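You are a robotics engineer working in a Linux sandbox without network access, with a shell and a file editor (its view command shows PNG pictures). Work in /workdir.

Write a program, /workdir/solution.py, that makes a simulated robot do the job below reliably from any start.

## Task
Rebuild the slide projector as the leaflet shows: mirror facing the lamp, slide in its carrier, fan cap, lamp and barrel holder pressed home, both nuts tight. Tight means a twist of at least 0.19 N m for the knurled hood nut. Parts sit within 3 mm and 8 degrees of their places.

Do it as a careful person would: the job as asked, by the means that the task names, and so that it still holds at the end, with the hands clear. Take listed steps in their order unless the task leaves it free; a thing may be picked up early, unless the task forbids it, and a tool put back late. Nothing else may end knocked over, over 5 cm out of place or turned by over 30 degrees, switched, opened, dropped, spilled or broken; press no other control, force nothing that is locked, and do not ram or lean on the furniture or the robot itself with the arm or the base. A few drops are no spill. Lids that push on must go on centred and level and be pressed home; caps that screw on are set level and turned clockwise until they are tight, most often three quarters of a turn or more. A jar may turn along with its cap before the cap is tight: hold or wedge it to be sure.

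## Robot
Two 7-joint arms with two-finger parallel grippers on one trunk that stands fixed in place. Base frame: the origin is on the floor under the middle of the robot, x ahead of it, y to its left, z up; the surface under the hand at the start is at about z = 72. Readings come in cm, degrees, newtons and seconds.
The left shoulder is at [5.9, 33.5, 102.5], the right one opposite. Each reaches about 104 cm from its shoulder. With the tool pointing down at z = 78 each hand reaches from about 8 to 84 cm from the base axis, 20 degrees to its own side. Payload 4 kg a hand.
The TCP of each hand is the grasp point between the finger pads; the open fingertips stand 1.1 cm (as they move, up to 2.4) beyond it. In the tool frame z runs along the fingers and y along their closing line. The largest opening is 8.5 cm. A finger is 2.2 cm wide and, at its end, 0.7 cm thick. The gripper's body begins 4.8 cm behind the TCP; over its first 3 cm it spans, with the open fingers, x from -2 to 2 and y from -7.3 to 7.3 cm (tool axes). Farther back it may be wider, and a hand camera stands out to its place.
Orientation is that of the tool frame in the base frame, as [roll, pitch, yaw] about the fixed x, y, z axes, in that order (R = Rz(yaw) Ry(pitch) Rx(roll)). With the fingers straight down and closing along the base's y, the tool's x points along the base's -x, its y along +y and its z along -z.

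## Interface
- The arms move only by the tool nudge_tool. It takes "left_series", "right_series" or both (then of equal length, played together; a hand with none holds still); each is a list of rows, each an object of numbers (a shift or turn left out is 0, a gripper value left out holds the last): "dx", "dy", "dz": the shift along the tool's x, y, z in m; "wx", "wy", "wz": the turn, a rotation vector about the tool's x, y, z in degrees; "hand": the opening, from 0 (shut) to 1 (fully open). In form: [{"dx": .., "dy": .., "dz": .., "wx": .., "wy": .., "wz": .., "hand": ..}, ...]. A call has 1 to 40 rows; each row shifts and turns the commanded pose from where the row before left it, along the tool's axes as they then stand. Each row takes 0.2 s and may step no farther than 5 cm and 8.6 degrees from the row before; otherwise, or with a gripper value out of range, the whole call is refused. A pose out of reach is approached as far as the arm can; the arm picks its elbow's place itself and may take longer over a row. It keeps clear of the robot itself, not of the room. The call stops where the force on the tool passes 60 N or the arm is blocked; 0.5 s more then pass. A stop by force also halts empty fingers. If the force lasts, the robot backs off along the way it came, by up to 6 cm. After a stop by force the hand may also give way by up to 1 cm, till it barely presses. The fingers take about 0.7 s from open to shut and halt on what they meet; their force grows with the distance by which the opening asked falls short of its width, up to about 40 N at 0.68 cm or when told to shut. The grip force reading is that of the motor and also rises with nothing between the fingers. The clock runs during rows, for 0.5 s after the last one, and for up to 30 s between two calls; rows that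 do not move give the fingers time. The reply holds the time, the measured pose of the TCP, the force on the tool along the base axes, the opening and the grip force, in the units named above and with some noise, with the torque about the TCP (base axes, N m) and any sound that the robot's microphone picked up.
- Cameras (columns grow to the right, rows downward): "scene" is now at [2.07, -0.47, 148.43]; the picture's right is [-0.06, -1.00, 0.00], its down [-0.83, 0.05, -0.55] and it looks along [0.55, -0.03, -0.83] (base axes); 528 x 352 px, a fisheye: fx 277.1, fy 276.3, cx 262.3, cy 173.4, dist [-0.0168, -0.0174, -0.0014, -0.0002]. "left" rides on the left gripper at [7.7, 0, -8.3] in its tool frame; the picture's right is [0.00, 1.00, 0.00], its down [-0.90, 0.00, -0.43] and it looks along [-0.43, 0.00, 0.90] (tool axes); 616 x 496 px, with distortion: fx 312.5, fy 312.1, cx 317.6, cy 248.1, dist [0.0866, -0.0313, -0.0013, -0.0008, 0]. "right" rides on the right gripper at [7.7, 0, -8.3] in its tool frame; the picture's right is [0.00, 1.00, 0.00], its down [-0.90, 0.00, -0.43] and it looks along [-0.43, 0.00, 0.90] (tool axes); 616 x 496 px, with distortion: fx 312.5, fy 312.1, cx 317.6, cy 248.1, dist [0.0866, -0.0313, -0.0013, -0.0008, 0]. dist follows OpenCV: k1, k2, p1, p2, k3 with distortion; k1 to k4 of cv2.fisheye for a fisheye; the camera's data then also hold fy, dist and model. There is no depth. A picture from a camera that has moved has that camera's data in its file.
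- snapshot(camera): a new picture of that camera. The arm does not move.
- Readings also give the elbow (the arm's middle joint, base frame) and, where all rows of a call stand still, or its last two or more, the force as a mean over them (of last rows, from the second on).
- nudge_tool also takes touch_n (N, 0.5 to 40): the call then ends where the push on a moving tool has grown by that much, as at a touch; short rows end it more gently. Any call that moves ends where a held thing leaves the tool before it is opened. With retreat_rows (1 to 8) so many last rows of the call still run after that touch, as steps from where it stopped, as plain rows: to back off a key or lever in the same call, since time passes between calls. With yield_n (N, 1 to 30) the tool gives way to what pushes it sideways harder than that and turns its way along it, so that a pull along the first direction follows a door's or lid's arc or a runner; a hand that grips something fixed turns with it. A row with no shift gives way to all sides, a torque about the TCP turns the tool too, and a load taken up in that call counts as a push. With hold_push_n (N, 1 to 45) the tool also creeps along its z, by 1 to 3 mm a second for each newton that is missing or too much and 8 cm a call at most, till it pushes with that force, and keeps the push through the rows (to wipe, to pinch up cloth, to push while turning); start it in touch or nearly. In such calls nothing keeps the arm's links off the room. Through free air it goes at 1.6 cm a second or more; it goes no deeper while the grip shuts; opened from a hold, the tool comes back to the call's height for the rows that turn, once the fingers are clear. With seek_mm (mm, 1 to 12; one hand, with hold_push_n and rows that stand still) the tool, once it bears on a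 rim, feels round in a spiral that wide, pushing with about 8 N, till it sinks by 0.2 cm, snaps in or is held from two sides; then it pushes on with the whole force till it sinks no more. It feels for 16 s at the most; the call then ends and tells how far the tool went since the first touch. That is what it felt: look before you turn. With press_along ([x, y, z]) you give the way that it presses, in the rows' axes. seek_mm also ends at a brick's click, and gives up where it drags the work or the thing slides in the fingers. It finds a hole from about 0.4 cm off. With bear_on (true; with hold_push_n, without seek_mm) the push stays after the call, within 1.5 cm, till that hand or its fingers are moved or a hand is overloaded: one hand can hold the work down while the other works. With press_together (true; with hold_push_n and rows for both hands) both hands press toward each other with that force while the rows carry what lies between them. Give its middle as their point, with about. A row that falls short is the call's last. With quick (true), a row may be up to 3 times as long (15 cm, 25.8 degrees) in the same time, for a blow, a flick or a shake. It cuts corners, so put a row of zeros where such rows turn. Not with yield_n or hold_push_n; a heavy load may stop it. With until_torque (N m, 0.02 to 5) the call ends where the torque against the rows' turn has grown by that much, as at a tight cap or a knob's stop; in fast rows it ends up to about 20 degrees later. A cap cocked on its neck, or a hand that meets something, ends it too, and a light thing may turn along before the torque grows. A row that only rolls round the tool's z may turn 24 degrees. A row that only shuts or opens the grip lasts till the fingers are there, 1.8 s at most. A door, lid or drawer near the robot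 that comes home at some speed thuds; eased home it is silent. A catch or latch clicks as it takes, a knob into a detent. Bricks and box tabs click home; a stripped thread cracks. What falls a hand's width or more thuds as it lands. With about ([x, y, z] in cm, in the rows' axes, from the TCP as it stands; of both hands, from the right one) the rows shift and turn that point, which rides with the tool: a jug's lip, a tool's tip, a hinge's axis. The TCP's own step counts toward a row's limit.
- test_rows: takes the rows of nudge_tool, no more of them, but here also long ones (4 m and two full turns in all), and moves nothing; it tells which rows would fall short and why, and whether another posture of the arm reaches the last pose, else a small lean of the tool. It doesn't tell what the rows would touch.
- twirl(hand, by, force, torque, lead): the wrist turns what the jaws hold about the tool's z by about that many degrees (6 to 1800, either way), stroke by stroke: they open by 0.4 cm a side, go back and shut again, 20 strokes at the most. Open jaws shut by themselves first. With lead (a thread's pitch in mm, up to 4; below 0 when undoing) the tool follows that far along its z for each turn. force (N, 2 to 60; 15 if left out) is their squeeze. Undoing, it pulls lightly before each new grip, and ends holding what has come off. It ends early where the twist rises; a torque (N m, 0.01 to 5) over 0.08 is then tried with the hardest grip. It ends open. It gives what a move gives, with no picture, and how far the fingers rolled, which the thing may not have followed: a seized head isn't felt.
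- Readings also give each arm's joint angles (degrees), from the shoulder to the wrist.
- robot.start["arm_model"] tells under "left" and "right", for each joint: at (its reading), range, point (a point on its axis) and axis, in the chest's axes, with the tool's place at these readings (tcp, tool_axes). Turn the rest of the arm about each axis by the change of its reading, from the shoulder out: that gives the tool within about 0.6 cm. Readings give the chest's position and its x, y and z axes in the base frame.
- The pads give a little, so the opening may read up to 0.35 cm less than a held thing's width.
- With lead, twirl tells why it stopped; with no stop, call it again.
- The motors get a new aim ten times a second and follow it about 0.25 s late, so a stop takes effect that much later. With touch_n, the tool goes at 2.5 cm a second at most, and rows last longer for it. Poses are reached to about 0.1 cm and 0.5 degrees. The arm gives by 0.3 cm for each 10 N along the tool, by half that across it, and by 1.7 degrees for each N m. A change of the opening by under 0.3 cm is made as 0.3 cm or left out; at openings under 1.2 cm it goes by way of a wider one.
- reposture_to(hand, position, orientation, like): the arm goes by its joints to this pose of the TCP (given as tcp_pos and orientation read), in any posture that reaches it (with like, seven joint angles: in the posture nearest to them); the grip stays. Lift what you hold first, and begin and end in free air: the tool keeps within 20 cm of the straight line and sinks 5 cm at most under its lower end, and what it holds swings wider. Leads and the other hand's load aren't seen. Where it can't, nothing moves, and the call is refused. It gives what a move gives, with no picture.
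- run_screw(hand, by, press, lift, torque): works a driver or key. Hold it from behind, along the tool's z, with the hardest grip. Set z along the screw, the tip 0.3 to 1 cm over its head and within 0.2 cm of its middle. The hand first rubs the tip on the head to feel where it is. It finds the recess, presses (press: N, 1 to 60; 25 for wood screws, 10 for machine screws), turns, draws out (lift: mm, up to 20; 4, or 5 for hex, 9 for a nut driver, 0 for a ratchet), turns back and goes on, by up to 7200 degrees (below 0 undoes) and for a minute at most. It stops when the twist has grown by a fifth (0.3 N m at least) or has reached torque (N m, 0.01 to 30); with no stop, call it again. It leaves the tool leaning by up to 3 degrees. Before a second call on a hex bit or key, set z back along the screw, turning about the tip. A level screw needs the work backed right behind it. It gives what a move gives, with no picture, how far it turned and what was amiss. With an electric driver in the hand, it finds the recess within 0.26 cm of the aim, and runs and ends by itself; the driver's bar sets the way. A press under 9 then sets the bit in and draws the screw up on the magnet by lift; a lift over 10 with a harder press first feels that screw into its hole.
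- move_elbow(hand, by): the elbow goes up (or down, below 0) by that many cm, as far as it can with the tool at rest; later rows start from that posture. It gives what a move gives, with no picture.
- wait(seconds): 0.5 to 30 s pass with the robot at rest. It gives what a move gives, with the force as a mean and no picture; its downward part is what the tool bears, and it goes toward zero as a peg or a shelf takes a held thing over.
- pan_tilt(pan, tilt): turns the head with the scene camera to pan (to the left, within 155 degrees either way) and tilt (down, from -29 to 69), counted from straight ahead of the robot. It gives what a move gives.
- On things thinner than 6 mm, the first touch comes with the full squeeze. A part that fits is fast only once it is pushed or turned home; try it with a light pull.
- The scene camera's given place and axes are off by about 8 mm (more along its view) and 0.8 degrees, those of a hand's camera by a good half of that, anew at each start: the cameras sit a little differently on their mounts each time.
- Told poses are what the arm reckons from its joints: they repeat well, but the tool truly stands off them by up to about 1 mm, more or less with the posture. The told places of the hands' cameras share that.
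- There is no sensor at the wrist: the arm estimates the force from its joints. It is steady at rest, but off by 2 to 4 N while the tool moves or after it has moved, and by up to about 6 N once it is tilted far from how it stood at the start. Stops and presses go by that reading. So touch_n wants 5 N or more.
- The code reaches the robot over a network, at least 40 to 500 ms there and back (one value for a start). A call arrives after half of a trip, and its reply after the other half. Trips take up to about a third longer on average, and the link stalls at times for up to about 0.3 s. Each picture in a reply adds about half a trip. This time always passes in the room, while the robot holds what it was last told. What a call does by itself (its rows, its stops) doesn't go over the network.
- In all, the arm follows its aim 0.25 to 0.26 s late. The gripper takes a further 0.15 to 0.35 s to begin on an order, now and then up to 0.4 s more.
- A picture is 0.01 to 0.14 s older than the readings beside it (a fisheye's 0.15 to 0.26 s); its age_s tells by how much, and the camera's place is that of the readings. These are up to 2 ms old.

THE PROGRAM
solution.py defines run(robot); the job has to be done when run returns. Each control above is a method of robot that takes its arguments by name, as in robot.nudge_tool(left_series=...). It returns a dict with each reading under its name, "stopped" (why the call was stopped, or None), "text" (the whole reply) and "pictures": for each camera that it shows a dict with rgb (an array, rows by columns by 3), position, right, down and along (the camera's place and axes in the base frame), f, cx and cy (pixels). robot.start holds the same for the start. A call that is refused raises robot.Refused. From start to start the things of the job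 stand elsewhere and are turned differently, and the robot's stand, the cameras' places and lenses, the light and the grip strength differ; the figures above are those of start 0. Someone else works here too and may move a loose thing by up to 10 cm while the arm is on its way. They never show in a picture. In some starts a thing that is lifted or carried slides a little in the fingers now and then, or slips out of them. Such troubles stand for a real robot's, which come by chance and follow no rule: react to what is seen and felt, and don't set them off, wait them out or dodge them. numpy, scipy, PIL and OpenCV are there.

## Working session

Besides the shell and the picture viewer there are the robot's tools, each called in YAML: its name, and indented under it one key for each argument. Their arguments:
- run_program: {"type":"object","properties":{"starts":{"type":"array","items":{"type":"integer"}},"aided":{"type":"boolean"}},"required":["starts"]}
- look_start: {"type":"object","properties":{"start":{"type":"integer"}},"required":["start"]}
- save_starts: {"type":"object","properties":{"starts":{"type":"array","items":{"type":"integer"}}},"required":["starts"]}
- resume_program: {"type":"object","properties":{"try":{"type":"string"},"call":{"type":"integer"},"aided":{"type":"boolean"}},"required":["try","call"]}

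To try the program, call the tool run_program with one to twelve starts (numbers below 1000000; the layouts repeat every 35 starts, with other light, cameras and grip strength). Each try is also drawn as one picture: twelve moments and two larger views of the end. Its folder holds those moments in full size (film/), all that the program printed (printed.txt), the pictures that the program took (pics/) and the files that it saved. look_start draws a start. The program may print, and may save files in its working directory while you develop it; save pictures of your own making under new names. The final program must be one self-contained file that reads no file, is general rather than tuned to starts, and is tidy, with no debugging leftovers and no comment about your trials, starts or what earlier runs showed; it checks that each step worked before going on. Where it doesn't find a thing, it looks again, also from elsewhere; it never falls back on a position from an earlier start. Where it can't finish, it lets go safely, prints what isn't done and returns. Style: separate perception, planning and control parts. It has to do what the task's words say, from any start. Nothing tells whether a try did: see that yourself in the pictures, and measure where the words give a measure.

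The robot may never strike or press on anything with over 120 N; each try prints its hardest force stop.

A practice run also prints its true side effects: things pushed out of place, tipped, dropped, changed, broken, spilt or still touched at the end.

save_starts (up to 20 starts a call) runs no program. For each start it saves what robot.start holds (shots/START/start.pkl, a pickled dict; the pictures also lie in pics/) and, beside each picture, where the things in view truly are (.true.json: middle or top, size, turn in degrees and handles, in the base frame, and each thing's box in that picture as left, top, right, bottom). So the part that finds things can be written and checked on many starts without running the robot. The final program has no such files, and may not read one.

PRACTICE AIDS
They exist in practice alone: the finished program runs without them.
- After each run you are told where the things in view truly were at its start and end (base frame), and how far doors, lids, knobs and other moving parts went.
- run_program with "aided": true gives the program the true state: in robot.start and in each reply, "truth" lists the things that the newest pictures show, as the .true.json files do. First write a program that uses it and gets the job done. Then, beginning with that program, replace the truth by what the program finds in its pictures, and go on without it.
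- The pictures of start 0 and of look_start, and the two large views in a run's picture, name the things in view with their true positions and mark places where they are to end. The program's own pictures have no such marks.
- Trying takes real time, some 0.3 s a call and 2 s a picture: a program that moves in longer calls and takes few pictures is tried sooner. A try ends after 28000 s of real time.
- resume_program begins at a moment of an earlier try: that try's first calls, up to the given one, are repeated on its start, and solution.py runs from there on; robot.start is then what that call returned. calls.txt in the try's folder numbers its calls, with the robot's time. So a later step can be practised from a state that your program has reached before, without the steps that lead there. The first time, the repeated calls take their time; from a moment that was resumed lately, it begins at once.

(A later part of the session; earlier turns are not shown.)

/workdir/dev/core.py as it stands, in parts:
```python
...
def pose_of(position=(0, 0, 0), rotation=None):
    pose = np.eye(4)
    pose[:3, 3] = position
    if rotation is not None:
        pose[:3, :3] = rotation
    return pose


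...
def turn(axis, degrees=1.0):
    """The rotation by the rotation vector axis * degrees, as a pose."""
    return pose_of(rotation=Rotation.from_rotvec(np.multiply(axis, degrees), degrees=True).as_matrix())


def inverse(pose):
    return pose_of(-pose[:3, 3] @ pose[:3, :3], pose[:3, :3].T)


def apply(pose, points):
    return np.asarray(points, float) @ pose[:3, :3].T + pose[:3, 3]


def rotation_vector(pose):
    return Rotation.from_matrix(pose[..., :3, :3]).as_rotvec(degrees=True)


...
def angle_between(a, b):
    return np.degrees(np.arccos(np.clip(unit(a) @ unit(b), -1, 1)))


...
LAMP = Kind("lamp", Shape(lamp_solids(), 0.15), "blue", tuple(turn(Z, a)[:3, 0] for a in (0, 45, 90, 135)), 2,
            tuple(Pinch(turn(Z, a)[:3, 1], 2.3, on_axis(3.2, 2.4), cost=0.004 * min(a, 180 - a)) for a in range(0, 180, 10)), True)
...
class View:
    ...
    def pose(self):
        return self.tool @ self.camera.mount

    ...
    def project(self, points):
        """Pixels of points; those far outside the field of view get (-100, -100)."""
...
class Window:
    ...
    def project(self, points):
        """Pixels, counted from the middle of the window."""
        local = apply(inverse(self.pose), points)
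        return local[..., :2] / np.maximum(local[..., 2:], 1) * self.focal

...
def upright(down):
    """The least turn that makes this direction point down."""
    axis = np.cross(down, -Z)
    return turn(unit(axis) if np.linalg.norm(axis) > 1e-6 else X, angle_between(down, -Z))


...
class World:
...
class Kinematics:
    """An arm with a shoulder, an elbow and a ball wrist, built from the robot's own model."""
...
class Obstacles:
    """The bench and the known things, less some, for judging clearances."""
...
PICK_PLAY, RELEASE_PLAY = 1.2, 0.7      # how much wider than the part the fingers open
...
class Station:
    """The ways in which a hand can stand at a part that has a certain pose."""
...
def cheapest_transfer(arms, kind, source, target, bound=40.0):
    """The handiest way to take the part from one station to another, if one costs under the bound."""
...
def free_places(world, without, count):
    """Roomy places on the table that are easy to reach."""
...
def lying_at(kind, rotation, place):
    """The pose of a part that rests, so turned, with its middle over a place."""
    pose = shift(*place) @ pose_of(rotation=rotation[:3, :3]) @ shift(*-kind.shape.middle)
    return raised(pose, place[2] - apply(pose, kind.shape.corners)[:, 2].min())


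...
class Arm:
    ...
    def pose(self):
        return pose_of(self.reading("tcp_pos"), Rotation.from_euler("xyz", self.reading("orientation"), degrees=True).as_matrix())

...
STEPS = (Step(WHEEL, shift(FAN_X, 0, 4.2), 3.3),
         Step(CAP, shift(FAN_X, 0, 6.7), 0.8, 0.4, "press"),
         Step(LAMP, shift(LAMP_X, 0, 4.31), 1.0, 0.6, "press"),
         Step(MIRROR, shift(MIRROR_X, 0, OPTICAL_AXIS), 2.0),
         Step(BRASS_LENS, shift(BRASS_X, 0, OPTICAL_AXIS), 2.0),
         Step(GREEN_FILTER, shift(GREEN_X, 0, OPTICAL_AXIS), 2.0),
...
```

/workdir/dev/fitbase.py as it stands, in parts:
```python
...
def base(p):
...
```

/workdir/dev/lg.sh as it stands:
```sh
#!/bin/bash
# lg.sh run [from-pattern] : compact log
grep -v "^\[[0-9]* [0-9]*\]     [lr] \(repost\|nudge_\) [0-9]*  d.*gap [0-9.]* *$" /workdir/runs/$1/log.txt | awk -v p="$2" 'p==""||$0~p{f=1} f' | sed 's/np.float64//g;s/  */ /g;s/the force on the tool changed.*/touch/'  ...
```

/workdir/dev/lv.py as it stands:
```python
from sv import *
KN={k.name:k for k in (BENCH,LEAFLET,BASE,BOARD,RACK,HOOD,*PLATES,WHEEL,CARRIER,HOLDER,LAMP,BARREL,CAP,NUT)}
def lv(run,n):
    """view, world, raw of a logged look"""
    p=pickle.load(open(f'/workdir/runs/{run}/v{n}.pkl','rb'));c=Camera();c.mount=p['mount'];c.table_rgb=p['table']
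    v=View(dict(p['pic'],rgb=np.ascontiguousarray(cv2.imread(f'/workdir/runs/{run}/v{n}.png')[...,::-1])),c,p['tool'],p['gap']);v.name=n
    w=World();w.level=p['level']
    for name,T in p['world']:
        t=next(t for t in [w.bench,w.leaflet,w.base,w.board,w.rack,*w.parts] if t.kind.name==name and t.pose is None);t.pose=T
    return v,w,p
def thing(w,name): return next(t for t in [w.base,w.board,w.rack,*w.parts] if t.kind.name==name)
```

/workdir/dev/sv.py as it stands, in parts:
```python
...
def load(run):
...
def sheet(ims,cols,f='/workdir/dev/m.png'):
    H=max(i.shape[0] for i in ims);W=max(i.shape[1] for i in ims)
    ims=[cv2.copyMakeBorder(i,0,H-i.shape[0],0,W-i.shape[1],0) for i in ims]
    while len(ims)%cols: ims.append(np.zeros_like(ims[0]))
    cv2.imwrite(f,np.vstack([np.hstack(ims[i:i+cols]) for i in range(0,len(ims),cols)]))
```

```bash
cd /workdir && dev/lg.sh 021_start8 "== barrel holder" 190 | head -70
```

```text
[608 1452] == barrel holder real 857
[614 1458] refine [611, 614] sup 0.85 seen 1429 col 0.38 m 0.72 [-0.04 0.04 0.14 1.11 0.67 -0. ]
[614 1458] near sup 0.50 seen 1274 col 0.26 m 0.36 [ 49.29 -36.35 73.26 26.42 83.22 -20.25]
[614 1458] located barrel holder [ 49.1 -36.51 73.44 34.17 84.33 -13.99] off goal 23.90 110.8 true-fit [-0.05 -0.08 -0.02]
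[614 1458] plan False ('right', (7.2), (0.71), 'lean 13 cam +0.2 hd 59', 'lean 0 cam +0.0 hd -90')
[614 1458] - pick
[617 1464] refine [617] sup 0.81 seen 837 col 0.35 m 0.64 [-0.01 -0.01 -0.03 -0.25 0.4 0.14]
[619 1468] r nudge_ 4 {'touch_n': 12} d [-0.02 -0.04 -4.79] miss [-0. -0.05 0.01 -0.18 -0.15 -0.07] F [-0.6 -0.3 1.5] gap 1.87 
[620 1469] r nudge_ 5 {'touch_n': 7} d [ 0. 0.04 -1.22] miss [-0. -0.01 -0.01 -0.18 -0.15 -0.07] F [-0.5 -1.6 1.6] gap 1.87 
[624 1472] hand v624 sup 0.69 seen 792 col 0.17 m 0.43 [-0.06 -0.08 0.09 -1.22 -0.74 -0.5 ] true-fit [ 0.09 -0.1 0.1 ]
[624 1472] - set_down
[629 1489] hand v629 sup 0.73 seen 877 col 0.34 m 0.57 [ 0.1 0.09 -0.19 0.73 0.38 0.65] true-fit [ 0.02 -0.12 -0.06]
[630 1491] r nudge_ 3 {'touch_n': 12} d [ 0.13 -0.02 -3.35] miss [-0.01 -0.08 -0.02 0.07 -0.02 0.15] F [-0.2 -0.7 1.5] gap 0.81 
[631 1492] r nudge_ 5 {'touch_n': 7} d [ 0.03 0.01 -0.68] miss [ 0.02 -0.07 0.4 0.07 -0.02 0.15] F [-1.1 -1.1 2.3] gap 0.81 touch
[631 1492] part in base frame [ -3.07 -14.4 0.8 69.1 69.48 -69.21]
[631 1492] - let_go
[633 1495] == barrel holder real 880
[640 1506] refine [637, 640] sup 0.81 seen 1562 col 0.49 m 0.78 [ 0.08 0.02 -0.1 0.16 -0.65 0.24]
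[640 1506] near sup 0.81 seen 1554 col 0.49 m 0.78 [ 40.18 -0.03 72.7 127.9 0.69 -126.49]
[640 1506] located barrel holder [ 40.18 -0.03 72.69 127.08 0.43 -127.08] off goal 22.16 119.8 true-fit [-0.01 -0.06 0.01]
[640 1506] plan True ('right', (7.9), (6.36), 'lean 30 cam +0.5 hd 0', 'lean 60 cam -0.9 hd -90')
[640 1506] - pick
[643 1514] refine [643] sup 0.90 seen 791 col 0.47 m 0.81 [-0.09 0.02 0.03 0.74 -0.12 -0.04]
[645 1518] r nudge_ 4 {'touch_n': 12} d [-0.11 0. -4.82] miss [-0.02 -0.01 -0.06 -0. 0.2 0.25] F [ 1.2 -2.1 1.4] gap 7.59 
[646 1520] r nudge_ 5 {'touch_n': 7} d [ 0.01 0.01 -1.14] miss [-0.01 0. 0. -0. 0.2 0.15] F [ 1. -1.6 1.3] gap 7.59 
[650 1524] hand v650 sup 0.81 seen 1025 col 0.27 m 0.59 [ 0.01 0.01 -0. -0. 0.08 0.23] true-fit [ 0.11 -0.1 0.04]
[650 1524] - insert
[651 1527] !! SETBACK the right arm stopped on its way
[651 1527] - recover
[651 1527] part in base frame [ -3.12 -14.49 21.4 68.8 69.33 -69.05]
[651 1527] - let_go
[652 1528] r nudge_ 1 d [0.01 0. 0. ] miss [-0.04 0.01 0.02 -0.17 0.1 0. ] F [ 2.3 -1.4 -0.2] gap 7.12 heard=thud
[653 1529] == barrel holder real 894
[660 1539] refine [657, 660] sup 0.02 seen 1515 col -0.97 m 0.00 [ 0.16 -0.31 -0.08 -1.27 0.81 -1.72]
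[660 1539] near sup 0.00 seen 0 col 0.00 m 0.00 None
[660 1539] near sup 0.77 seen 781 col 0.59 m 0.78 [39.71 1.47 72.53 -4.74 91.07 2.85]
[660 1539] near sup 0.78 seen 783 col 0.59 m 0.78 [39.71 1.47 72.55 -4.67 91.2 2.82]
[660 1539] search barrel holder sup 0.78 seen 783 col 0.59 m 0.78 [39.71 1.47 72.55 -4.67 91.2 2.82]
[668 1552] refine [663, 668] sup 0.77 seen 1366 col 0.43 m 0.69 [ 0.04 0.03 0.15 1.31 -2.6 0.34]
[668 1552] near sup 0.77 seen 1384 col 0.44 m 0.69 [39.75 1.5 72.71 -3.95 88.57 4.03]
[668 1552] located barrel holder [39.75 1.5 72.75 -3.99 89.94 3.99] off goal 21.51 117.1 true-fit [ 0.08 -0.04 -0.05]
[668 1552] plan False ('right', (2.4), (6.36), 'lean 0 cam -0.0 hd -175', 'lean 0 cam -0.0 hd -0')
[668 1552] - pick
[673 1567] refine [673] sup 0.84 seen 908 col 0.45 m 0.75 [-0.07 0.02 0.01 0.37 0.46 -0.26]
[675 1571] r nudge_ 4 {'touch_n': 12} d [-0.06 0.01 -4.85] miss [-0.02 0.01 -0. -0.01 0.1 0.08] F [-0.6 -1.9 2.1] gap 7.59 
[676 1572] r nudge_ 5 {'touch_n': 7} d [ 0.01 -0.03 -1.21] miss [-0.01 -0.02 -0.01 0.09 0.11 0.08] F [-1.4 -0.9 1.4] gap 7.59 
[680 1576] hand v680 sup 0.79 seen 1176 col 0.23 m 0.55 [-0.08 0. 0.01 0.01 0.5 0.12] true-fit [ 0.07 -0.05 0.01]
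[680 1576] - set_down
[685 1589] hand v685 sup 0.65 seen 1166 col 0.16 m 0.41 [-0.01 -0.01 0.01 0.02 -1.34 -0.1 ] true-fit [ 0.04 -0.07 -0.04]
[686 1591] r nudge_ 3 {'touch_n': 12} d [ 0.02 0.05 -3.29] miss [ 0.01 0.02 -0.02 -0.17 0.04 -0.02] F [-1. -2.6 1.3] gap 6.4 
[687 1592] r nudge_ 5 {'touch_n': 7} d [ 0.03 0.03 -0.71] miss [ 0.04 0.05 0.37 0.13 0.14 -0.02] F [-2.1 -3.8 7.5] gap 6.4 
[687 1592] part in base frame [ -3.17 -14.39 0.76 69.08 69.33 -69.46]
[687 1592] - let_go
[689 1596] == barrel holder real 928
[697 1606] refine [694, 697] sup 0.79 seen 1516 col 0.46 m 0.74 [ 0.05 0.01 -0.04 -0.18 -0.24 0.22]
[697 1606] near sup 0.79 seen 1513 col 0.46 m 0.74 [ 40.16 0.06 72.72 127.28 0.16 -127.04]
[697 1606] located barrel holder [ 40.16 0.06 72.71 127.18 0.22 -127.18] off goal 22.23 119.9 true-fit [ 0.01 -0.15 -0.01]
[697 1606] plan True ('right', (7.8), (6.36), 'lean 30 cam +0.5 hd 0', 'lean 60 cam -0.9 hd -90')
[697 1606] - pick
[700 1616] refine [700] sup 0.91 seen 789 col 0.53 m 0.87 [-0.06 0.03 0.02 0.63 -0.3 0.08]
[702 1620] r nudge_ 4 {'touch_n': 12} d [-0.15 0.04 -4.82] miss [-0.06 -0.01 0.01 -0.17 -0. -0.28] F [ 0.6 -1.8 0.5] gap 7.64 
[703 1621] r nudge_ 5 {'touch_n': 7} d [ 0.07 0.02 -1.24] miss [ 0.01 0.01 -0.03 -0.09 -0. -0.23] F [ 0.3 -1.3 1.7] gap 7.64 
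[707 1625] hand v707 sup 0.83 seen 1025 col 0.26 m 0.60 [-0.03 -0. 0. 0.27 -0.2 0.18] true-fit [ 0.05 -0.07 0.03]
[707 1625] - insert
[712 1636] hand v712 sup 0.77 seen 1024 col 0.42 m 0.67 [-0.01 -0. -0.01 -0.09 0.59 -0.12] true-fit [ 0.02 -0.12 -0.06]
[712 1636] base sup 0.76 seen 565 col 0.00 m 0.34 [ 0. -0. 0.02 -0. -0.01 -0.01]
[713 1638] r nudge_ 3 {'touch_n': 12} d [ 0.02 -0.06 -4.11] miss [ 0.02 0.01 -0.03 -0.03 -0.09 -0.12] F [-0.4 -1.8 1.9] gap 6.4 
[715 1639] hand v715 sup 0.61 seen 1015 col 0.30 m 0.46 [ 0.03 0.05 -0.02 0.82 -0.49 0.97] true-fit [ 0.02 -0.02 0.02]
[715 1639] base sup 0.66 seen 1512 col 0.00 m 0.32 [-0.01 -0.04 0.02 -0.01 -0.03 0.08]
[717 1641] r nudge_ 9 {'touch_n': 7} d [ 0.02 0.15 -0.84] miss [-0. 0.05 1.26 0.07 0.12 -0.53] F [-2.1 -1.1 2.2] gap 6.4 touch
```

```bash
cd /workdir && grep -n "^\[65[01] " runs/021_start8/log.txt | cut -c1-260; sed -n '650,653p' runs/021_start8/calls.txt | cut -c1-400; cat runs/021_start8/printed.txt | tail; cd dev; cat > t1.py <<'E'
from lv import *
v,w,p=lv('021_start8',650);print(p['tool'].round(2))
v,w,p=lv('021_start8',707);print(p['tool'].round(2))
E
python3 t1.py;  grep -n "^\[7\(0[7-9]\|1[01]\) " ../runs/021_start8/log.txt | cut -c1-200; dev/lg.sh 2>/dev/null; ./lg.sh 021_start6 "== mirror" 190 | head -40
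```

```text
692:[650 1524]   hand v650 sup 0.81 seen 1025 col 0.27 m 0.59 [ 0.01  0.01 -0.   -0.    0.08  0.23] true-fit [ 0.11 -0.1   0.04]
693:[650 1524]  - insert
694:[651 1527]     r repost 0  d [-0.05  0.01 16.75] miss [-0.05  0.01  0.02 -0.17  0.1   0.  ] F [ 2.2 -1.1 -0.7] gap 6.4 
695:[651 1527] !! SETBACK the right arm stopped on its way
696:[651 1527]  - recover
697:[651 1527]   part in base frame [ -3.12 -14.49  21.4   68.8   69.33 -69.05]
698:[651 1527]  - let_go
650 1523.5 s snapshot
651 1526.8 s reposture_to
652 1528.0 s nudge_tool
653 1529.3 s nudge_tool
lamp: the lamp does not go in
barrel holder: the right arm stopped on its way
Not done: barrel holder
[[ 0.87  0.01  0.5  36.75]
 [ 0.01 -1.    0.01 -0.02]
 [ 0.5   0.   -0.87 78.09]
 [ 0.    0.    0.    1.  ]]
[[ 0.87  0.    0.5  36.84]
 [ 0.   -1.    0.    0.06]
 [ 0.5   0.   -0.87 78.11]
 [ 0.    0.    0.    1.  ]]
757:[707 1625]   hand v707 sup 0.83 seen 1025 col 0.26 m 0.60 [-0.03 -0.    0.    0.27 -0.2   0.18] true-fit [ 0.05 -0.07  0.03]
758:[707 1625]  - insert
759:[708 1628]     r repost 0  d [-0.03 -0.01 16.69] miss [-0.03 -0.01  0.01 -0.09 -0.1  -0.25] F [ 0.3 -1.5 -0.8] gap 6.4 
760:[709 1634]     r repost 0  d [ 17.69 -15.83  -0.04] miss [ 0.01 -0.01 -0.03 -0.04 -0.04  0.23] F [-1.2 -1.   0.2] gap 6.4 
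761:[710 1635]     r nudge_ 2  d [ 0.01  0.05 -8.01] miss [ 0.02  0.04 -0.04  0.06 -0.09  0.24] F [-1.8 -1.5  1.2] gap 6.4 
[172 318] == mirror real 214
[179 332] refine [176, 179] sup 0.19 seen 720 col 0.33 m 0.14 [-0.3 0.12 -0.44 0.05 1.44 -0.31]
[179 332] near sup 0.45 seen 838 col 0.37 m 0.36 [ 27.51 26.14 72.36 -64.46 85.25 80.36]
[179 332] rack mirror sup 0.00 seen 0 col 0.00 m 0.00
[179 332] near sup 0.49 seen 695 col 0.46 m 0.43 [ 27.16 18.96 71.33 58.62 78.43 -81.26]
[179 332] near sup 0.32 seen 1315 col 0.34 m 0.26 [ 27.5 26.12 72.34 -2.65 -72.58 3.95]
[179 332] near sup 0.11 seen 435 col 0.40 m 0.09 [ 21.16 42.23 73.61 -36.15 85.17 34.91]
[179 332] search mirror sup 0.49 seen 695 col 0.46 m 0.43 [ 27.16 18.96 71.33 58.62 78.43 -81.26]
[185 340] refine [182, 185] sup 0.23 seen 782 col 0.03 m 0.11 [-0.32 0.26 -0.39 2.55 9.42 -1.29]
[185 340] near sup 0.11 seen 1115 col 0.15 m 0.07 [ 24.87 24.58 71.39 59.94 -80.77 54.82]
[185 340] rack mirror sup 0.00 seen 0 col 0.00 m 0.00
[185 340] near sup 0.38 seen 926 col 0.30 m 0.29 [27.38 10.85 71.92 3.84 87.77 1.44]
[185 340] near sup 0.14 seen 682 col 0.27 m 0.10 [21.04 24.04 73.36 7.56 95.72 5.19]
[185 340] near sup 0.34 seen 339 col 0.05 m 0.16 [ 27.38 34.36 71.91 -68.73 69.15 69.13]
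[185 340] search mirror sup 0.38 seen 926 col 0.30 m 0.29 [27.38 10.85 71.92 3.84 87.77 1.44]
[191 348] refine [188, 191] sup 0.32 seen 757 col 0.16 m 0.20 [ 0.09 -0.07 0.2 -3.42 2.2 1.22]
[191 348] near sup 0.42 seen 837 col 0.23 m 0.29 [27.03 7.27 71.27 1.58 95.48 4.52]
[191 348] rack mirror sup 0.00 seen 0 col 0.00 m 0.00
[191 348] near sup 0.42 seen 838 col 0.23 m 0.29 [27.03 7.27 71.28 1.51 95.87 4.38]
[191 348] near sup 0.22 seen 478 col 0.28 m 0.15 [21.77 24.62 73.59 2.91 85.03 1.05]
[191 348] search mirror sup 0.42 seen 838 col 0.23 m 0.29 [27.03 7.27 71.28 1.51 95.87 4.38]
[197 358] refine [194, 197] sup 0.46 seen 768 col 0.27 m 0.33 [-0.41 0.13 -0.46 -4.17 19.85 -1.28]
[197 358] near sup 0.45 seen 793 col 0.26 m 0.32 [ 26.49 4.77 70.47 107.74 -3.33 -144.06]
[197 358] rack mirror sup 0.00 seen 0 col 0.00 m 0.00
[197 358] near sup 0.37 seen 847 col 0.25 m 0.26 [ 27.37 4.74 71.72 -133.14 -0.27 120.34]
[197 358] near sup 0.16 seen 549 col 0.25 m 0.11 [ 21.45 20.48 72.38 -70.63 70.48 76.41]
[197 358] near sup 0.00 seen 0 col 0.00 m 0.00 None
[197 358] search mirror sup 0.37 seen 847 col 0.25 m 0.26 [ 27.37 4.74 71.72 -133.14 -0.27 120.34]
[222 390] rack mirror sup 0.61 seen 624 col -0.11 m 0.22
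[222 390] search mirror sup 0.39 seen 210 col 0.68 m 0.33 [ 27.71 -27.28 72.17 -64.71 68.46 64.53]
[228 398] refine [225, 228] sup 0.40 seen 822 col -0.03 m 0.18 [-0.24 -0.1 -0.35 -2.9 6.73 5.92]
[228 398] near sup 0.33 seen 914 col 0.14 m 0.20 [ 27.55 -21.68 72.43 61.98 83.36 -80.62]
[228 398] rack mirror sup 0.00 seen 0 col 0.00 m 0.00
[228 398] near sup 0.15 seen 849 col 0.53 m 0.14 [ 26.43 -15.36 73.9 -12.12 86.82 11.27]
[228 398] near sup 0.23 seen 865 col 0.43 m 0.20 [ 25.62 -16.87 71.01 -32. 87.14 39.24]
[228 398] search mirror sup 0.23 seen 865 col 0.43 m 0.20 [ 25.62 -16.87 71.01 -32. 87.14 39.24]
[228 398] !! SETBACK the mirror is not to be found
[228 398] - recover
[229 400] == mirror real 256
[254 430] rack mirror sup 0.59 seen 618 col -0.12 m 0.21
```

```bash
cd /workdir/dev && grep "rack \|search" ../runs/021_start6/log.txt | head -16 | cut -c1-140; head -c 1500 tab.txt; cat > t1.py <<'E'
from lv import *
import json
xs=[]
for s in range(35):
    for f in glob.glob(f'/workdir/shots/{s}/pics/*scene.true.json')+glob.glob(f'/workdir/shots/{s}/*scene.true.json'):
        T=json.load(open(f));T=T if isinstance(T,list) else T['things']
        for t in T:
            xs.append((t['centre'][0],t['centre'][1],t['name'],s))
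by={}
for x,y,n,s in xs: by.setdefault(n,[]).append((x,y))
for n,L in by.items():
    L=np.array(L);print(n,len(L),L.min(0),L.max(0))
E
python3 t1.py
```

```text
[26 42]  search projector base sup 0.60 seen 6198 col 0.64 m 0.65 [ 64.48  -8.21  71.95  -0.07   0.26 -89.94]
[26 42]  search hood sup 0.74 seen 1492 col 0.82 m 0.79 [ 92.43  20.75  72.13  -0.21  -0.3  -14.47]
[45 89]  search parts board sup 0.76 seen 2975 col 0.79 m 0.82 [ 71.71 -34.11  72.01  -0.03  -0.31 -88.53]
[45 89]  search lens rack sup 0.65 seen 3024 col 0.50 m 0.64 [56.72 17.32 71.96 -0.05  0.31 97.14]
[45 89]  search hood sup 0.75 seen 1492 col 0.81 m 0.79 [ 92.46  20.76  72.1    0.02  -0.21 -14.52]
[45 89]  rack green heat filter sup 0.69 seen 809 col 0.35 m 0.55
[45 89]  rack brass-framed lens sup 0.76 seen 811 col 0.39 m 0.63
[45 89]  rack mirror sup 0.60 seen 622 col -0.10 m 0.22
[45 89]  search mirror sup 0.35 seen 184 col 0.82 m 0.29 [ 26.25  27.36  72.4  -34.99  85.56  35.64]
[45 89]  rack slide sup 0.78 seen 683 col 0.02 m 0.37
[45 89]  rack steel-framed lens sup 0.77 seen 739 col 0.29 m 0.56
[45 89]  search fan wheel sup 0.69 seen 1474 col 0.45 m 0.63 [ 76.22 -18.35  72.01   0.14   0.25   7.38]
[45 89]  search slide carrier sup 0.83 seen 893 col 0.43 m 0.72 [ 53.92  -0.75  72.11   0.33  -1.15 151.05]
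[45 89]  search barrel holder sup 0.75 seen 457 col 0.50 m 0.66 [ 69.12 -48.86  72.94 -56.14  82.97  49.28]
[45 89]  search lamp sup 0.78 seen 653 col 0.65 m 0.78 [  56.71  -41.14   73.22 -111.06   29.8   108.67]
[45 89]  search lens barrel sup 0.72 seen 789 col 0.46 m 0.65 [ 75.85  -3.91  73.94  28.52  81.61 -32.94]
== lamp mirror 35
  0 [43.8, 28.8, 75.7] [0.6, 5.0, 5.0] -107.0 0 [73.2, 78.2] 
  1 [58.0, 37.0, 75.7] [0.6, 5.0, 5.0] -116.0 0 [73.2, 78.2] 
  2 [50.9, 23.2, 75.7] [0.6, 5.0, 5.0] -85.0 0 [73.2, 78.2] 
  3 [53.1, 40.3, 75.7] [0.6, 5.0, 5.0] -106.0 0 [73.2, 78.2] 
  4 [51.2, 38.2, 75.7] [0.6, 5.0, 5.0] -120.0 0 [73.2, 78.2] 
  5 [53.8, 29.7, 75.7] [0.6, 5.0, 5.0] -105.0 0 [73.2, 78.2] 
  6 [56.4, 20.4, 75.7] [0.6, 5.0, 5.0] -83.0 0 [73.2, 78.2] 
  7 [54.9, 38.2, 75.7] [0.6, 5.0, 5.0] -101.0 0 [73.2, 78.2] 
  8 [51.0, 27.4, 75.7] [0.6, 5.0, 5.0] -75.0 0 [73.2, 78.2] 
  9 [48.7, 31.7, 75.7] [0.6, 5.0, 5.0] -112.0 0 [73.2, 78.2] 
  10 [53.3, 35.9, 75.7] [0.6, 5.0, 5.0] -82.0 0 [73.2, 78.2] 
  11 [53.6, 23.4, 75.7] [0.6, 5.0, 5.0] -111.0 0 [73.2, 78.2] 
  12 [54.7, 32.9, 75.7] [0.6, 5.0, 5.0] -104.0 0 [73.2, 78.2] 
  13 [55.3, 33.2, 75.7] [0.6, 5.0, 5.0] -111.0 0 [73.2, 78.2] 
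  14 [51.2, 19.7, 75.7] [0.6, 5.0, 5.0] -96.0 0 [73.2, 78.2] 
  15 [51.9, 31.1, 75.7] [0.6, 5.0, 5.0] -71.0 0 [73.2, 78.2] 
  16 [46.2, 15.7, 75.7] [0.6, 5.0, 5.0] -107.0 0 [73.2, 78.2] 
  17 [51.8, 27.0, 75.7] [0.6, 5.0, 5.0] -95.0 0 [73.2, 78.2] 
  18 [50.7, 32.0, 75.7] [0.6, 5.0, 5.0] -75.0 0 [73.2, 78.2] 
  19 [46.1, 16.3, 75.7] [0.6, 5.0, 5.0] -90.0 0 [73.2, 78.2] 
  20 [44.2, 27.0, 75.7] [0.6, 5.0, 5.0] -67.0 0 [73.2, 78.2] 
  21 [42.2, 34.7, 75.7] [0.6, 5.0, 5.0] -87.0 0 [73.2, 78.2] 
  22 [56.1, 22.2, 75.7] [0.6, 5.0, 5.0] -66.0 0 [73.2, 78.2] 
  23 [49.6, 40.8, 75.7] [0.6, 5.0, 5.0] -98.0 0 [73.2, lamp mirror 35 [42.2 15.7] [61.  40.8]
brass-framed lens 35 [41.1  6.8] [59.8 31.6]
green heat filter 35 [42.1 18.6] [62.8 43.9]
steel-framed lens 35 [42.   9.7] [58.6 34.7]
fan wheel 35 [ 34.7 -42.3] [86.9 12.1]
slide carrier 35 [ 33.8 -48.5] [80.8 12.9]
colour slide 35 [42.3 12.7] [59.3 37.8]
lens barrel 35 [ 43.3 -51.6] [80.  11.8]
lamp hood 35 [65.1 10.3] [92.5 39.2]
fan cap 35 [ 36.3 -42.2] [78.8 17.4]
projector lamp 35 [ 40.8 -51.7] [85.2  2.9]
barrel holder 35 [ 42.4 -50.6] [83.4  4.4]
knurled hood nut 66 [ 33.1 -41.7] [88.1  8.3]
projector base 20 [ 54.3 -13.2] [64.3  6.8]
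lens rack 22 [42.3 12.7] [59.3 37.8]
lock lever 18 [49.  32.4] [54.  52.4]
post cap 4 [54.5 41.5] [59.5 51.5]
lock cover screw 3 [60.2 41. ] [60.2 51. ]
projector parts board 7 [ 58.7 -35.6] [ 71.7 -23.8]
```

```bash
cd /workdir/dev && cat > t1.py <<'E'
from lv import *
ims=[]
for s in (1,2,3,4,5,6,8,9):
    run=f'021_start{s}'
    ns=sorted(int(f.split('/v')[-1][:-4]) for f in glob.glob(f'/workdir/runs/{run}/v*.pkl'))
    v,_,p=lv(run,ns[3]);v2,w,_=lv(run,ns[14]);v.camera.mount=lv(run,ns[13])[0].camera.mount
    im=(255*(v.rgb[...,::-1]/255.)**.7).astype(np.uint8).copy()
    for y,c in ((-37,(0,255,0)),(-35,(0,0,255))):
        for q in v.project(apply(w.base.pose,[(x,y,0) for x in range(-60,60)])): cv2.circle(im,(int(q[0]),int(q[1])),2,c,-1)
    print(s,w.base.pose[:3,3].round(1),rotation_vector(w.base.pose).round(1))
    ims.append(cv2.resize(im,None,fx=.5,fy=.5))
sheet(ims,4)
E
python3 t1.py
```

```text
1 [59.5  6.8 71.9] [ -0.    0.  -89.9]
2 [59.5 -8.2 72. ] [ -0.   0. -90.]
3 [59.5  6.8 72. ] [  0.   -0.  -89.9]
4 [59.5  6.8 72. ] [ -0.  -0. -90.]
5 [54.5 -3.2 72. ] [ -0.   -0.  -89.9]
6 [64.5 -8.2 72. ] [ -0.   0. -90.]
8 [54.6 -3.2 72. ] [  0.    0.  -89.9]
9 [59.6  1.8 72. ] [  0.    0.  -89.9]
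```

View /workdir/dev/m.png

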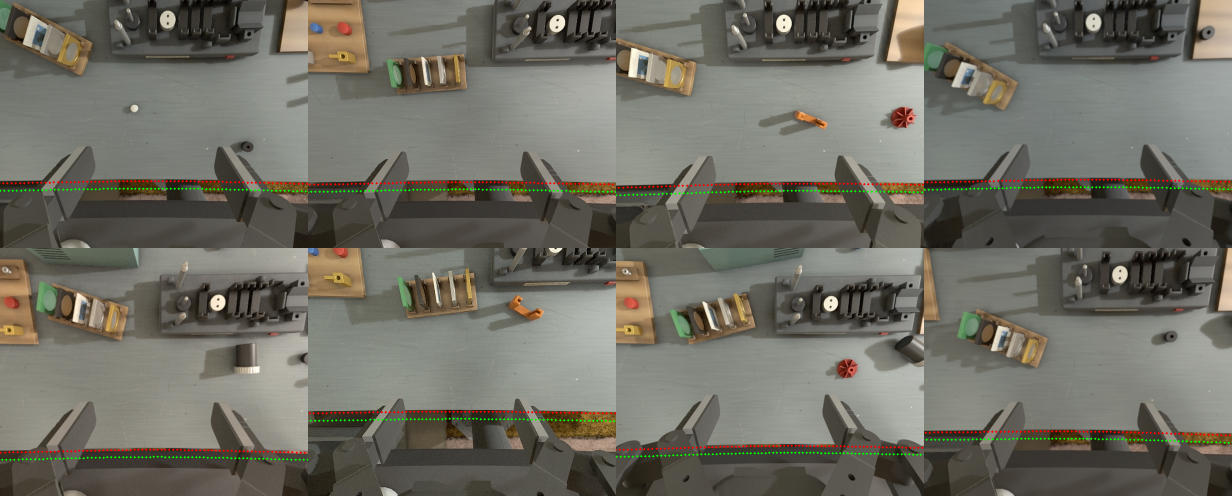

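```bash
cd /workdir/dev && ./lg.sh 021_start5 "== fan cap" 190 | head -14; ./lg.sh 021_start4 "== fan cap" 190 | head -8;  ./lg.sh 021_start3 "== fan cap" 190 | head -24; ./lg.sh 021_start9 "== fan wheel" 190 | head -8; ./lg.sh 021_start1 "== lamp" 190 | head -8
```

```text
[87 178] == fan cap real 127
[93 189] refine [90, 93] sup 0.34 seen 354 col 0.09 m 0.17 [-0.1 -0.17 0.07 0.61 0.32 4.91]
[93 189] near sup 0.39 seen 406 col 0.40 m 0.31 [ 41.59 -6.24 75.17 -113.64 11.32 126.32]
[93 189] near sup 0.00 seen 0 col 0.00 m 0.00 None
[93 189] near sup 0.13 seen 104 col 0.84 m 0.09 [ 41.59 -29. 77.83 178. -0.02 0.97]
[93 189] near sup 0.36 seen 291 col 0.11 m 0.18 [ 40.7 -8.72 74.32 26.52 93.71 -24.79]
[93 189] near sup 0.44 seen 83 col 0.83 m 0.28 [ 43.39 -30.43 73.61 115.71 17.15 -120.01]
[93 189] search fan cap sup 0.44 seen 83 col 0.83 m 0.28 [ 43.39 -30.43 73.61 115.71 17.15 -120.01]
[99 204] refine [96, 99] sup 0.24 seen 326 col -0.24 m 0.05 [-0.16 0.31 0.12 1.38 -3.46 10.82]
[99 204] near sup 0.17 seen 448 col -0.09 m 0.06 [ 41.29 -30.3 73.51 -3.42 6.57 0.09]
[99 204] near sup 0.75 seen 234 col 0.28 m 0.46 [ 54.48 -23.94 73.06 0.39 -0.39 -0.3 ]
[99 204] near sup 0.68 seen 67 col 0.89 m 0.39 [ 40.9 2.07 71.94 -176.74 -0.05 3.76]
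[99 204] near sup 0.80 seen 65 col 0.91 m 0.46 [ 41.08 -1.67 72.98 163.59 0.09 0.03]
[99 204] near sup 0.76 seen 81 col 0.86 m 0.48 [41.34 -6.84 74.06 -1.27 1.12 -0.33]
[84 192] == fan cap real 134
[90 199] refine [87, 90] sup 0.60 seen 410 col 0.87 m 0.58 [-0.1 -0.06 -0.05 -2.43 3.49 -0.23]
[90 199] near sup 0.67 seen 352 col 0.74 m 0.63 [ 78.79 -4.94 73.11 178.64 -0.04 1.19]
[90 199] located fan cap [ 78.8 -4.95 73.11 180. -0.04 0. ] off goal 29.86 180.0 true-fit [-0. 0.05 0.08]
[90 199] plan True None
[90 199] !! SETBACK there is no way to take hold of the fan cap
[90 199] - recover
[91 203] == fan cap real 142
[81 167] == fan cap real 126
[87 177] refine [84, 87] sup 0.73 seen 337 col 0.54 m 0.65 [-0.02 0.03 0.04 -1.03 0.68 -0.36]
[87 177] near sup 0.74 seen 341 col 0.55 m 0.66 [69.01 3.24 72.04 -1.04 -0.68 0.21]
[87 177] located fan cap [69. 3.25 72.04 -0. -0. 0.21] off goal 17.83 0.0 true-fit [-0. 0.05 -0.02]
[87 177] plan True ('left', (1.5), (1.6), 'lean 0 cam +0.0 hd -75', 'lean 0 cam +0.0 hd -30')
[87 177] - pick
[91 190] refine [91] sup 0.70 seen 222 col 0.89 m 0.60 [-0.01 0.01 0. 0.22 0.07 0. ]
[93 194] l nudge_ 4 {'touch_n': 12} d [-0.05 0. -4.85] miss [-0.04 -0. -0.05 0.12 -0.07 -0.01] F [0.3 1.4 1.4] gap 2.81 
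[94 196] l nudge_ 5 {'touch_n': 7} d [ 0.02 -0.02 -1.2 ] miss [-0.02 -0.02 -0.05 0.1 0.03 -0.01] F [-0.1 0.5 1.4] gap 2.81 
[95 198] !! SETBACK the fan cap is not in the fingers
[95 198] - recover
[95 198] part in base frame [ 3.57 9.42 -0.03 -0.18 -0.01 -164.92]
[95 198] - let_go
[97 200] == fan cap real 140
[104 210] refine [101, 104] sup 0.03 seen 326 col -0.97 m 0.00 [ 0.33 -0.43 -0.2 1.41 -1.48 0.01]
[104 210] near sup 0.00 seen 0 col 0.00 m 0.00 None
[104 210] near sup 0.70 seen 327 col 0.78 m 0.65 [72.17 -3.28 72.02 0.21 -0.93 -0.15]
[104 210] near sup 0.62 seen 75 col 0.50 m 0.34 [72.62 17.08 81.76 -0.97 0.83 -0.08]
[104 210] near sup 0.67 seen 17 col 0.54 m 0.16 [ 74.19 20.16 81.04 23.24 87.46 -23.42]
[104 210] near sup 0.48 seen 84 col 0.73 m 0.31 [ 84.99 23.65 78.89 97.75 40.63 -103.01]
[104 210] search fan cap sup 0.70 seen 327 col 0.78 m 0.65 [72.17 -3.28 72.02 0.21 -0.93 -0.15]
[110 219] refine [107, 110] sup 0.68 seen 440 col 0.77 m 0.66 [-0.01 0.01 0. 0.3 0.07 1.02]
[110 219] near sup 0.70 seen 376 col 0.65 m 0.66 [ 72.15 -3.28 73.11 -179.6 -1.67 -0.97]
[110 219] located fan cap [ 72.15 -3.28 73.11 -179.99 -1.67 -0. ] off goal 24.66 180.0 true-fit [-0.05 -0.02 0.08]
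[45 89] == fan wheel real 85
[52 118] refine [49, 52] sup 0.53 seen 999 col 0.42 m 0.46 [-0.04 0.02 -0.08 -1.05 2.71 2.44]
[52 118] near sup 0.53 seen 974 col 0.40 m 0.45 [ 39.04 -28.29 72.44 -176.3 -6.47 11.57]
[52 118] located fan wheel [ 39.01 -28.3 72.24 179.96 3.76 -0. ] off goal 45.52 180.0 true-fit [-0.01 0. 2.15]
[52 118] plan True None
[52 118] !! SETBACK there is no way to take hold of the fan wheel
[52 118] - recover
[53 119] == fan wheel real 96
[132 252] == lamp real 163
[140 272] refine [137, 140] sup 0.69 seen 918 col 0.67 m 0.71 [ 0.02 0.01 -0.01 1.2 -0.5 -0.57]
[140 272] near sup 0.69 seen 918 col 0.71 m 0.71 [ 81.23 -29.57 73.16 -73.52 65.77 71.91]
[140 272] located lamp [ 81.23 -29.57 73.16 -73.53 65.78 71.9 ] off goal 43.59 90.0 true-fit [ 0.07 -0.02 0.04]
[140 272] plan True None
[140 272] !! SETBACK there is no way to take hold of the lamp
[140 272] - recover
[141 304] == lamp real 227
```

```bash
cd /workdir/dev && ./lg.sh 021_start5 "== fan cap" 190 | grep -v near | sed -n 4,22p; cat > t1.py <<'E'
from lv import *
ims=[]
def crop(run,n,name,half=45,S=300):
    v,w,p=lv(run,n);t=[t for t in p['truth'] if t['name']==name][0];q=v.project(np.array(t['centre']))
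    im=(255*(v.rgb[...,::-1]/255.)**.8).astype(np.uint8)
    print(run,n,t['centre'],t['tilt'],t['foot_top_z'])
    return cv2.resize(cv2.getRectSubPix(im,(2*half,2*half),tuple(map(float,q))),(S,S),interpolation=cv2.INTER_CUBIC)
for run,ns,nm,h in (('021_start4',(87,90),'fan cap',30),('021_start3',(107,110),'fan cap',30),('021_start9',(49,52),'fan wheel',70)):
    for n in ns: ims.append(crop(run,n,nm,h))
import re
ns=re.findall(r'refine \[(\d+), (\d+)\].*\n.*near.*\n.*located fan cap',open('/workdir/runs/021_start5/log.txt').read())[0]
for n in ns: ims.append(crop('021_start5',int(n),'fan cap',90))
sheet(ims,4)
E
python3 t1.py
```

```text
[99 204] refine [96, 99] sup 0.24 seen 326 col -0.24 m 0.05 [-0.16 0.31 0.12 1.38 -3.46 10.82]
[99 204] search fan cap sup 0.76 seen 81 col 0.86 m 0.48 [41.34 -6.84 74.06 -1.27 1.12 -0.33]
[105 214] refine [102, 105] sup 0.31 seen 347 col -0.02 m 0.13 [ -0.02 -0.32 -0.45 -12.39 -6.12 0.32]
[105 214] located fan cap [ 42.03 -7.82 76.35 124.97 4.64 -124.96] off goal 19.82 90.1 true-fit [ 13.05 -16.03 -2.75]
[105 214] plan True ('left', (8.3), (1.6), 'lean 30 cam +0.5 hd 4', 'lean 60 cam -0.9 hd -120')
[105 214] - pick
[109 231] refine [109] sup 0.57 seen 176 col 0.76 m 0.47 [ 0.03 -0.2 -0. -0.01 0.19 -0.87]
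[111 235] l nudge_ 4 {'touch_n': 12} d [ 0.01 -0.14 -4.81] miss [-0.01 0.01 -0.01 0.05 0.2 0.12] F [-1.4 1.6 -0.3] gap 2.75 
[112 237] l nudge_ 5 {'touch_n': 7} d [-0.03 -0.02 -0.46] miss [-0.04 -0.01 0.73 0.05 0.2 0.12] F [-0.5 -1. -1.7] gap 2.75 touch
[112 237] !! SETBACK the fingers met something above the fan cap
[112 237] - recover
[113 238] == fan cap real 156
[121 256] refine [118, 121] sup 0.53 seen 331 col 0.91 m 0.49 [-0.36 0.14 -0.5 0.27 23.25 5. ]
[121 256] located fan cap [ 41.73 -8.24 75.78 92.74 8.08 -134.5 ] off goal 20.41 68.6 true-fit [ 13.29 -15.52 -2.39]
[121 256] plan True ('right', (6.1), (1.6), 'lean 10 cam +0.1 hd 17', 'lean 60 cam -0.9 hd -60')
[121 256] - pick
[124 263] refine [124] sup 0.55 seen 148 col 0.95 m 0.43 [ 0.03 -0.27 0.01 0.06 -0.26 -0.09]
[126 267] r nudge_ 4 {'touch_n': 12} d [ 0.07 -0.27 -4.82] miss [-0. -0.01 -0.03 -0.07 0.22 0.04] F [ 2.2 1.2 -0.1] gap 2.83 
[127 268] r nudge_ 5 {'touch_n': 7} d [ 0.01 0.09 -0.1 ] miss [0.01 0.08 1.07 0.06 0.16 0.06] F [ 1.9 0.7 -0.1] gap 2.83 touch
021_start4 87 [78.8, -4.9, 72.6] 0 [72.0, 73.2]
021_start4 90 [78.8, -4.9, 72.6] 0 [72.0, 73.2]
021_start3 107 [72.1, -3.3, 72.6] 0 [72.0, 73.2]
021_start3 110 [72.1, -3.3, 72.6] 0 [72.0, 73.2]
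021_start9 49 [39.0, -28.3, 73.2] 0 [72.0, 74.4]
021_start9 52 [39.0, -28.3, 73.2] 0 [72.0, 74.4]
021_start5 102 [54.5, -23.9, 73.6] 0 [73.0, 74.2]
021_start5 105 [54.5, -23.9, 73.6] 0 [73.0, 74.2]
```

View /workdir/dev/m.png

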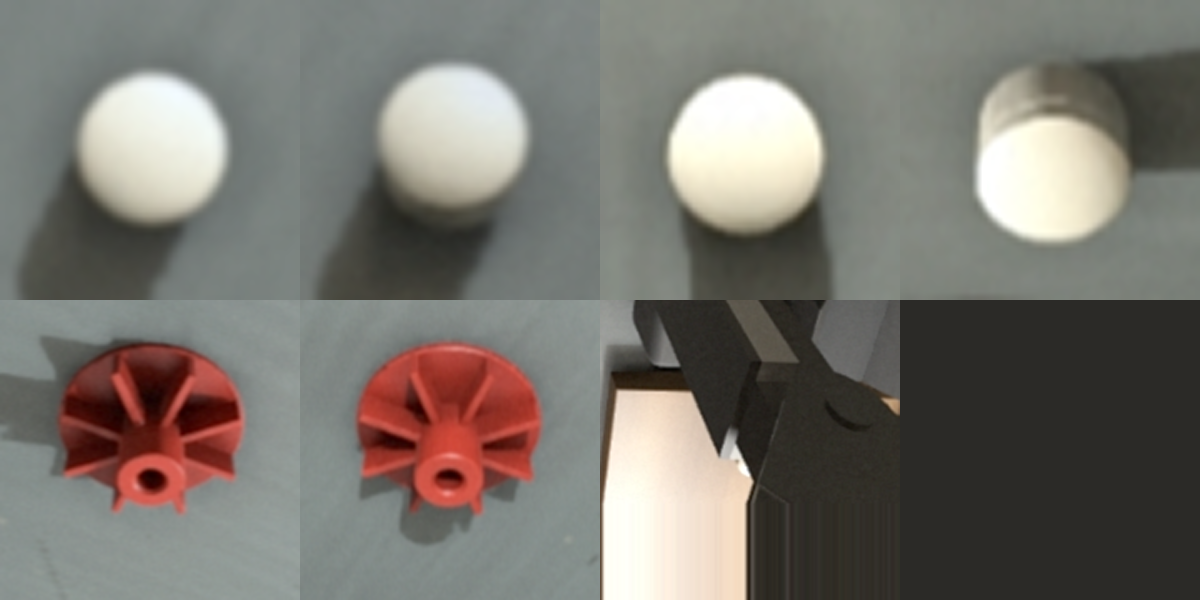

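```bash
cd /workdir/dev && cat > ls.py <<'E'
from lv import *
class FakeArm:
    def __init__(s,start,side,parked):
        chest=pose_of(start["chest position"],np.transpose(start["chest axes"]))
        s.kinematics=Kinematics(start["arm_model"][side],chest);s.side=side;s.parked=parked;s.outward=np.sign(s.kinematics.points[1,1]);s.joints=np.zeros(7)
def ls(run,n):
    st=pickle.load(open(f'/workdir/runs/{run}/state{n}.pkl','rb'));w=World()
    T=[w.bench,w.leaflet,w.base,w.board,w.rack,*w.parts];w.level=st['level']
    for t,(p,c) in zip(T,st['things']): t.pose,t.carrier=p,None if c is None else T[c]
    return w,[FakeArm(st['start'],s,a[2]) for s,a in zip(('left','right'),st['arms'])],STEPS[st['step']]
def ln(T): return 'lean %.0f cam %+.1f hd %.0f'%(angle_between(T[:3,2],-Z),T[2,0],np.degrees(np.arctan2(T[1,0],T[0,0])))
def show(t): return t and (t.arm.side,round(float(t.cost),1),float(t.width),ln(t.start@inverse(t.hold)),ln(t.goal@inverse(t.hold)),t.goal[:3,3].round(1),t.goal[2,:3].round(1))
E
cat > t1.py <<'E'
from ls import *
for run,n in (('021_start4',91),('021_start1',141)):
    w,arms,step=ls(run,n);part=thing(w,step.kind.name);kind=part.kind;ob=Obstacles(w,[part])
    src=Station(kind,part.pose,ob,PICK_PLAY);tg=Station(kind,w.base.pose@step.seat,ob,RELEASE_PLAY)
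    print(run,part.middle,free_places(w,[part],2),'src finite',np.isfinite(src.costs.min(1)).sum())
    pl=free_places(w,[part],2)[0]
    for down in kind.downs[:3]:
        for yaw in (0,90,180,270):
            so=Station(kind,lying_at(kind,turn(Z,yaw)@upright(down),pl),ob,PICK_PLAY);t0=time.time()
            a=cheapest_transfer(arms,kind,so,tg,20);t1=time.time();b=cheapest_transfer(arms,kind,src,so,40)
            print(down.round(1),yaw,a and round(a.cost,1),'%.1fs'%(t1-t0),show(b),'%.1fs'%(time.time()-t1))
        if kind is LAMP: break
E
python3 t1.py
```

```text
021_start4 [78.80100379 -4.950843   72.521635  ] [array([41.        ,  0.5       , 71.96020718]), array([ 41.        , -17.5       ,  71.96020718])] src finite 27
[-0. -0. -1.] 0 1.6 0.4s None 0.0s
[-0. -0. -1.] 90 1.6 0.2s None 0.0s
[-0. -0. -1.] 180 1.6 0.2s None 0.0s
[-0. -0. -1.] 270 1.6 0.2s None 0.0s
[0. 0. 1.] 0 None 0.0s ('right', 3.6, 1.6, 'lean 15 cam +0.3 hd 45', 'lean 15 cam +0.3 hd 120', array([41. ,  0.5, 73.1]), array([-0., -0., -1.])) 2.0s
[0. 0. 1.] 90 None 0.0s ('right', 3.6, 1.6, 'lean 15 cam +0.3 hd 45', 'lean 15 cam +0.3 hd 120', array([41. ,  0.5, 73.1]), array([-0.,  0., -1.])) 1.6s
[0. 0. 1.] 180 None 0.0s ('right', 3.6, 1.6, 'lean 15 cam +0.3 hd 45', 'lean 15 cam +0.3 hd 120', array([41. ,  0.5, 73.1]), array([ 0.,  0., -1.])) 1.7s
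[0. 0. 1.] 270 None 0.0s ('right', 3.6, 1.6, 'lean 15 cam +0.3 hd 45', 'lean 15 cam +0.3 hd 120', array([41. ,  0.5, 73.1]), array([ 0., -0., -1.])) 1.7s
[1. 0. 0.] 0 None 2.0s None 0.0s
[1. 0. 0.] 90 10.6 0.0s None 0.0s
[1. 0. 0.] 180 None 0.0s None 0.0s
[1. 0. 0.] 270 11.9 0.0s None 0.0s
021_start1 [ 81.028423   -27.27967848  73.16439338] [array([41.        ,  4.5       , 71.93251489]), array([ 44.5       , -13.5       ,  71.93251489])] src finite 296
[1. 0. 0.] 0 7.0 0.4s None 2.9s
[1. 0. 0.] 90 7.4 0.3s None 2.5s
[1. 0. 0.] 180 8.0 0.2s None 1.9s
[1. 0. 0.] 270 7.9 0.2s None 2.2s
```

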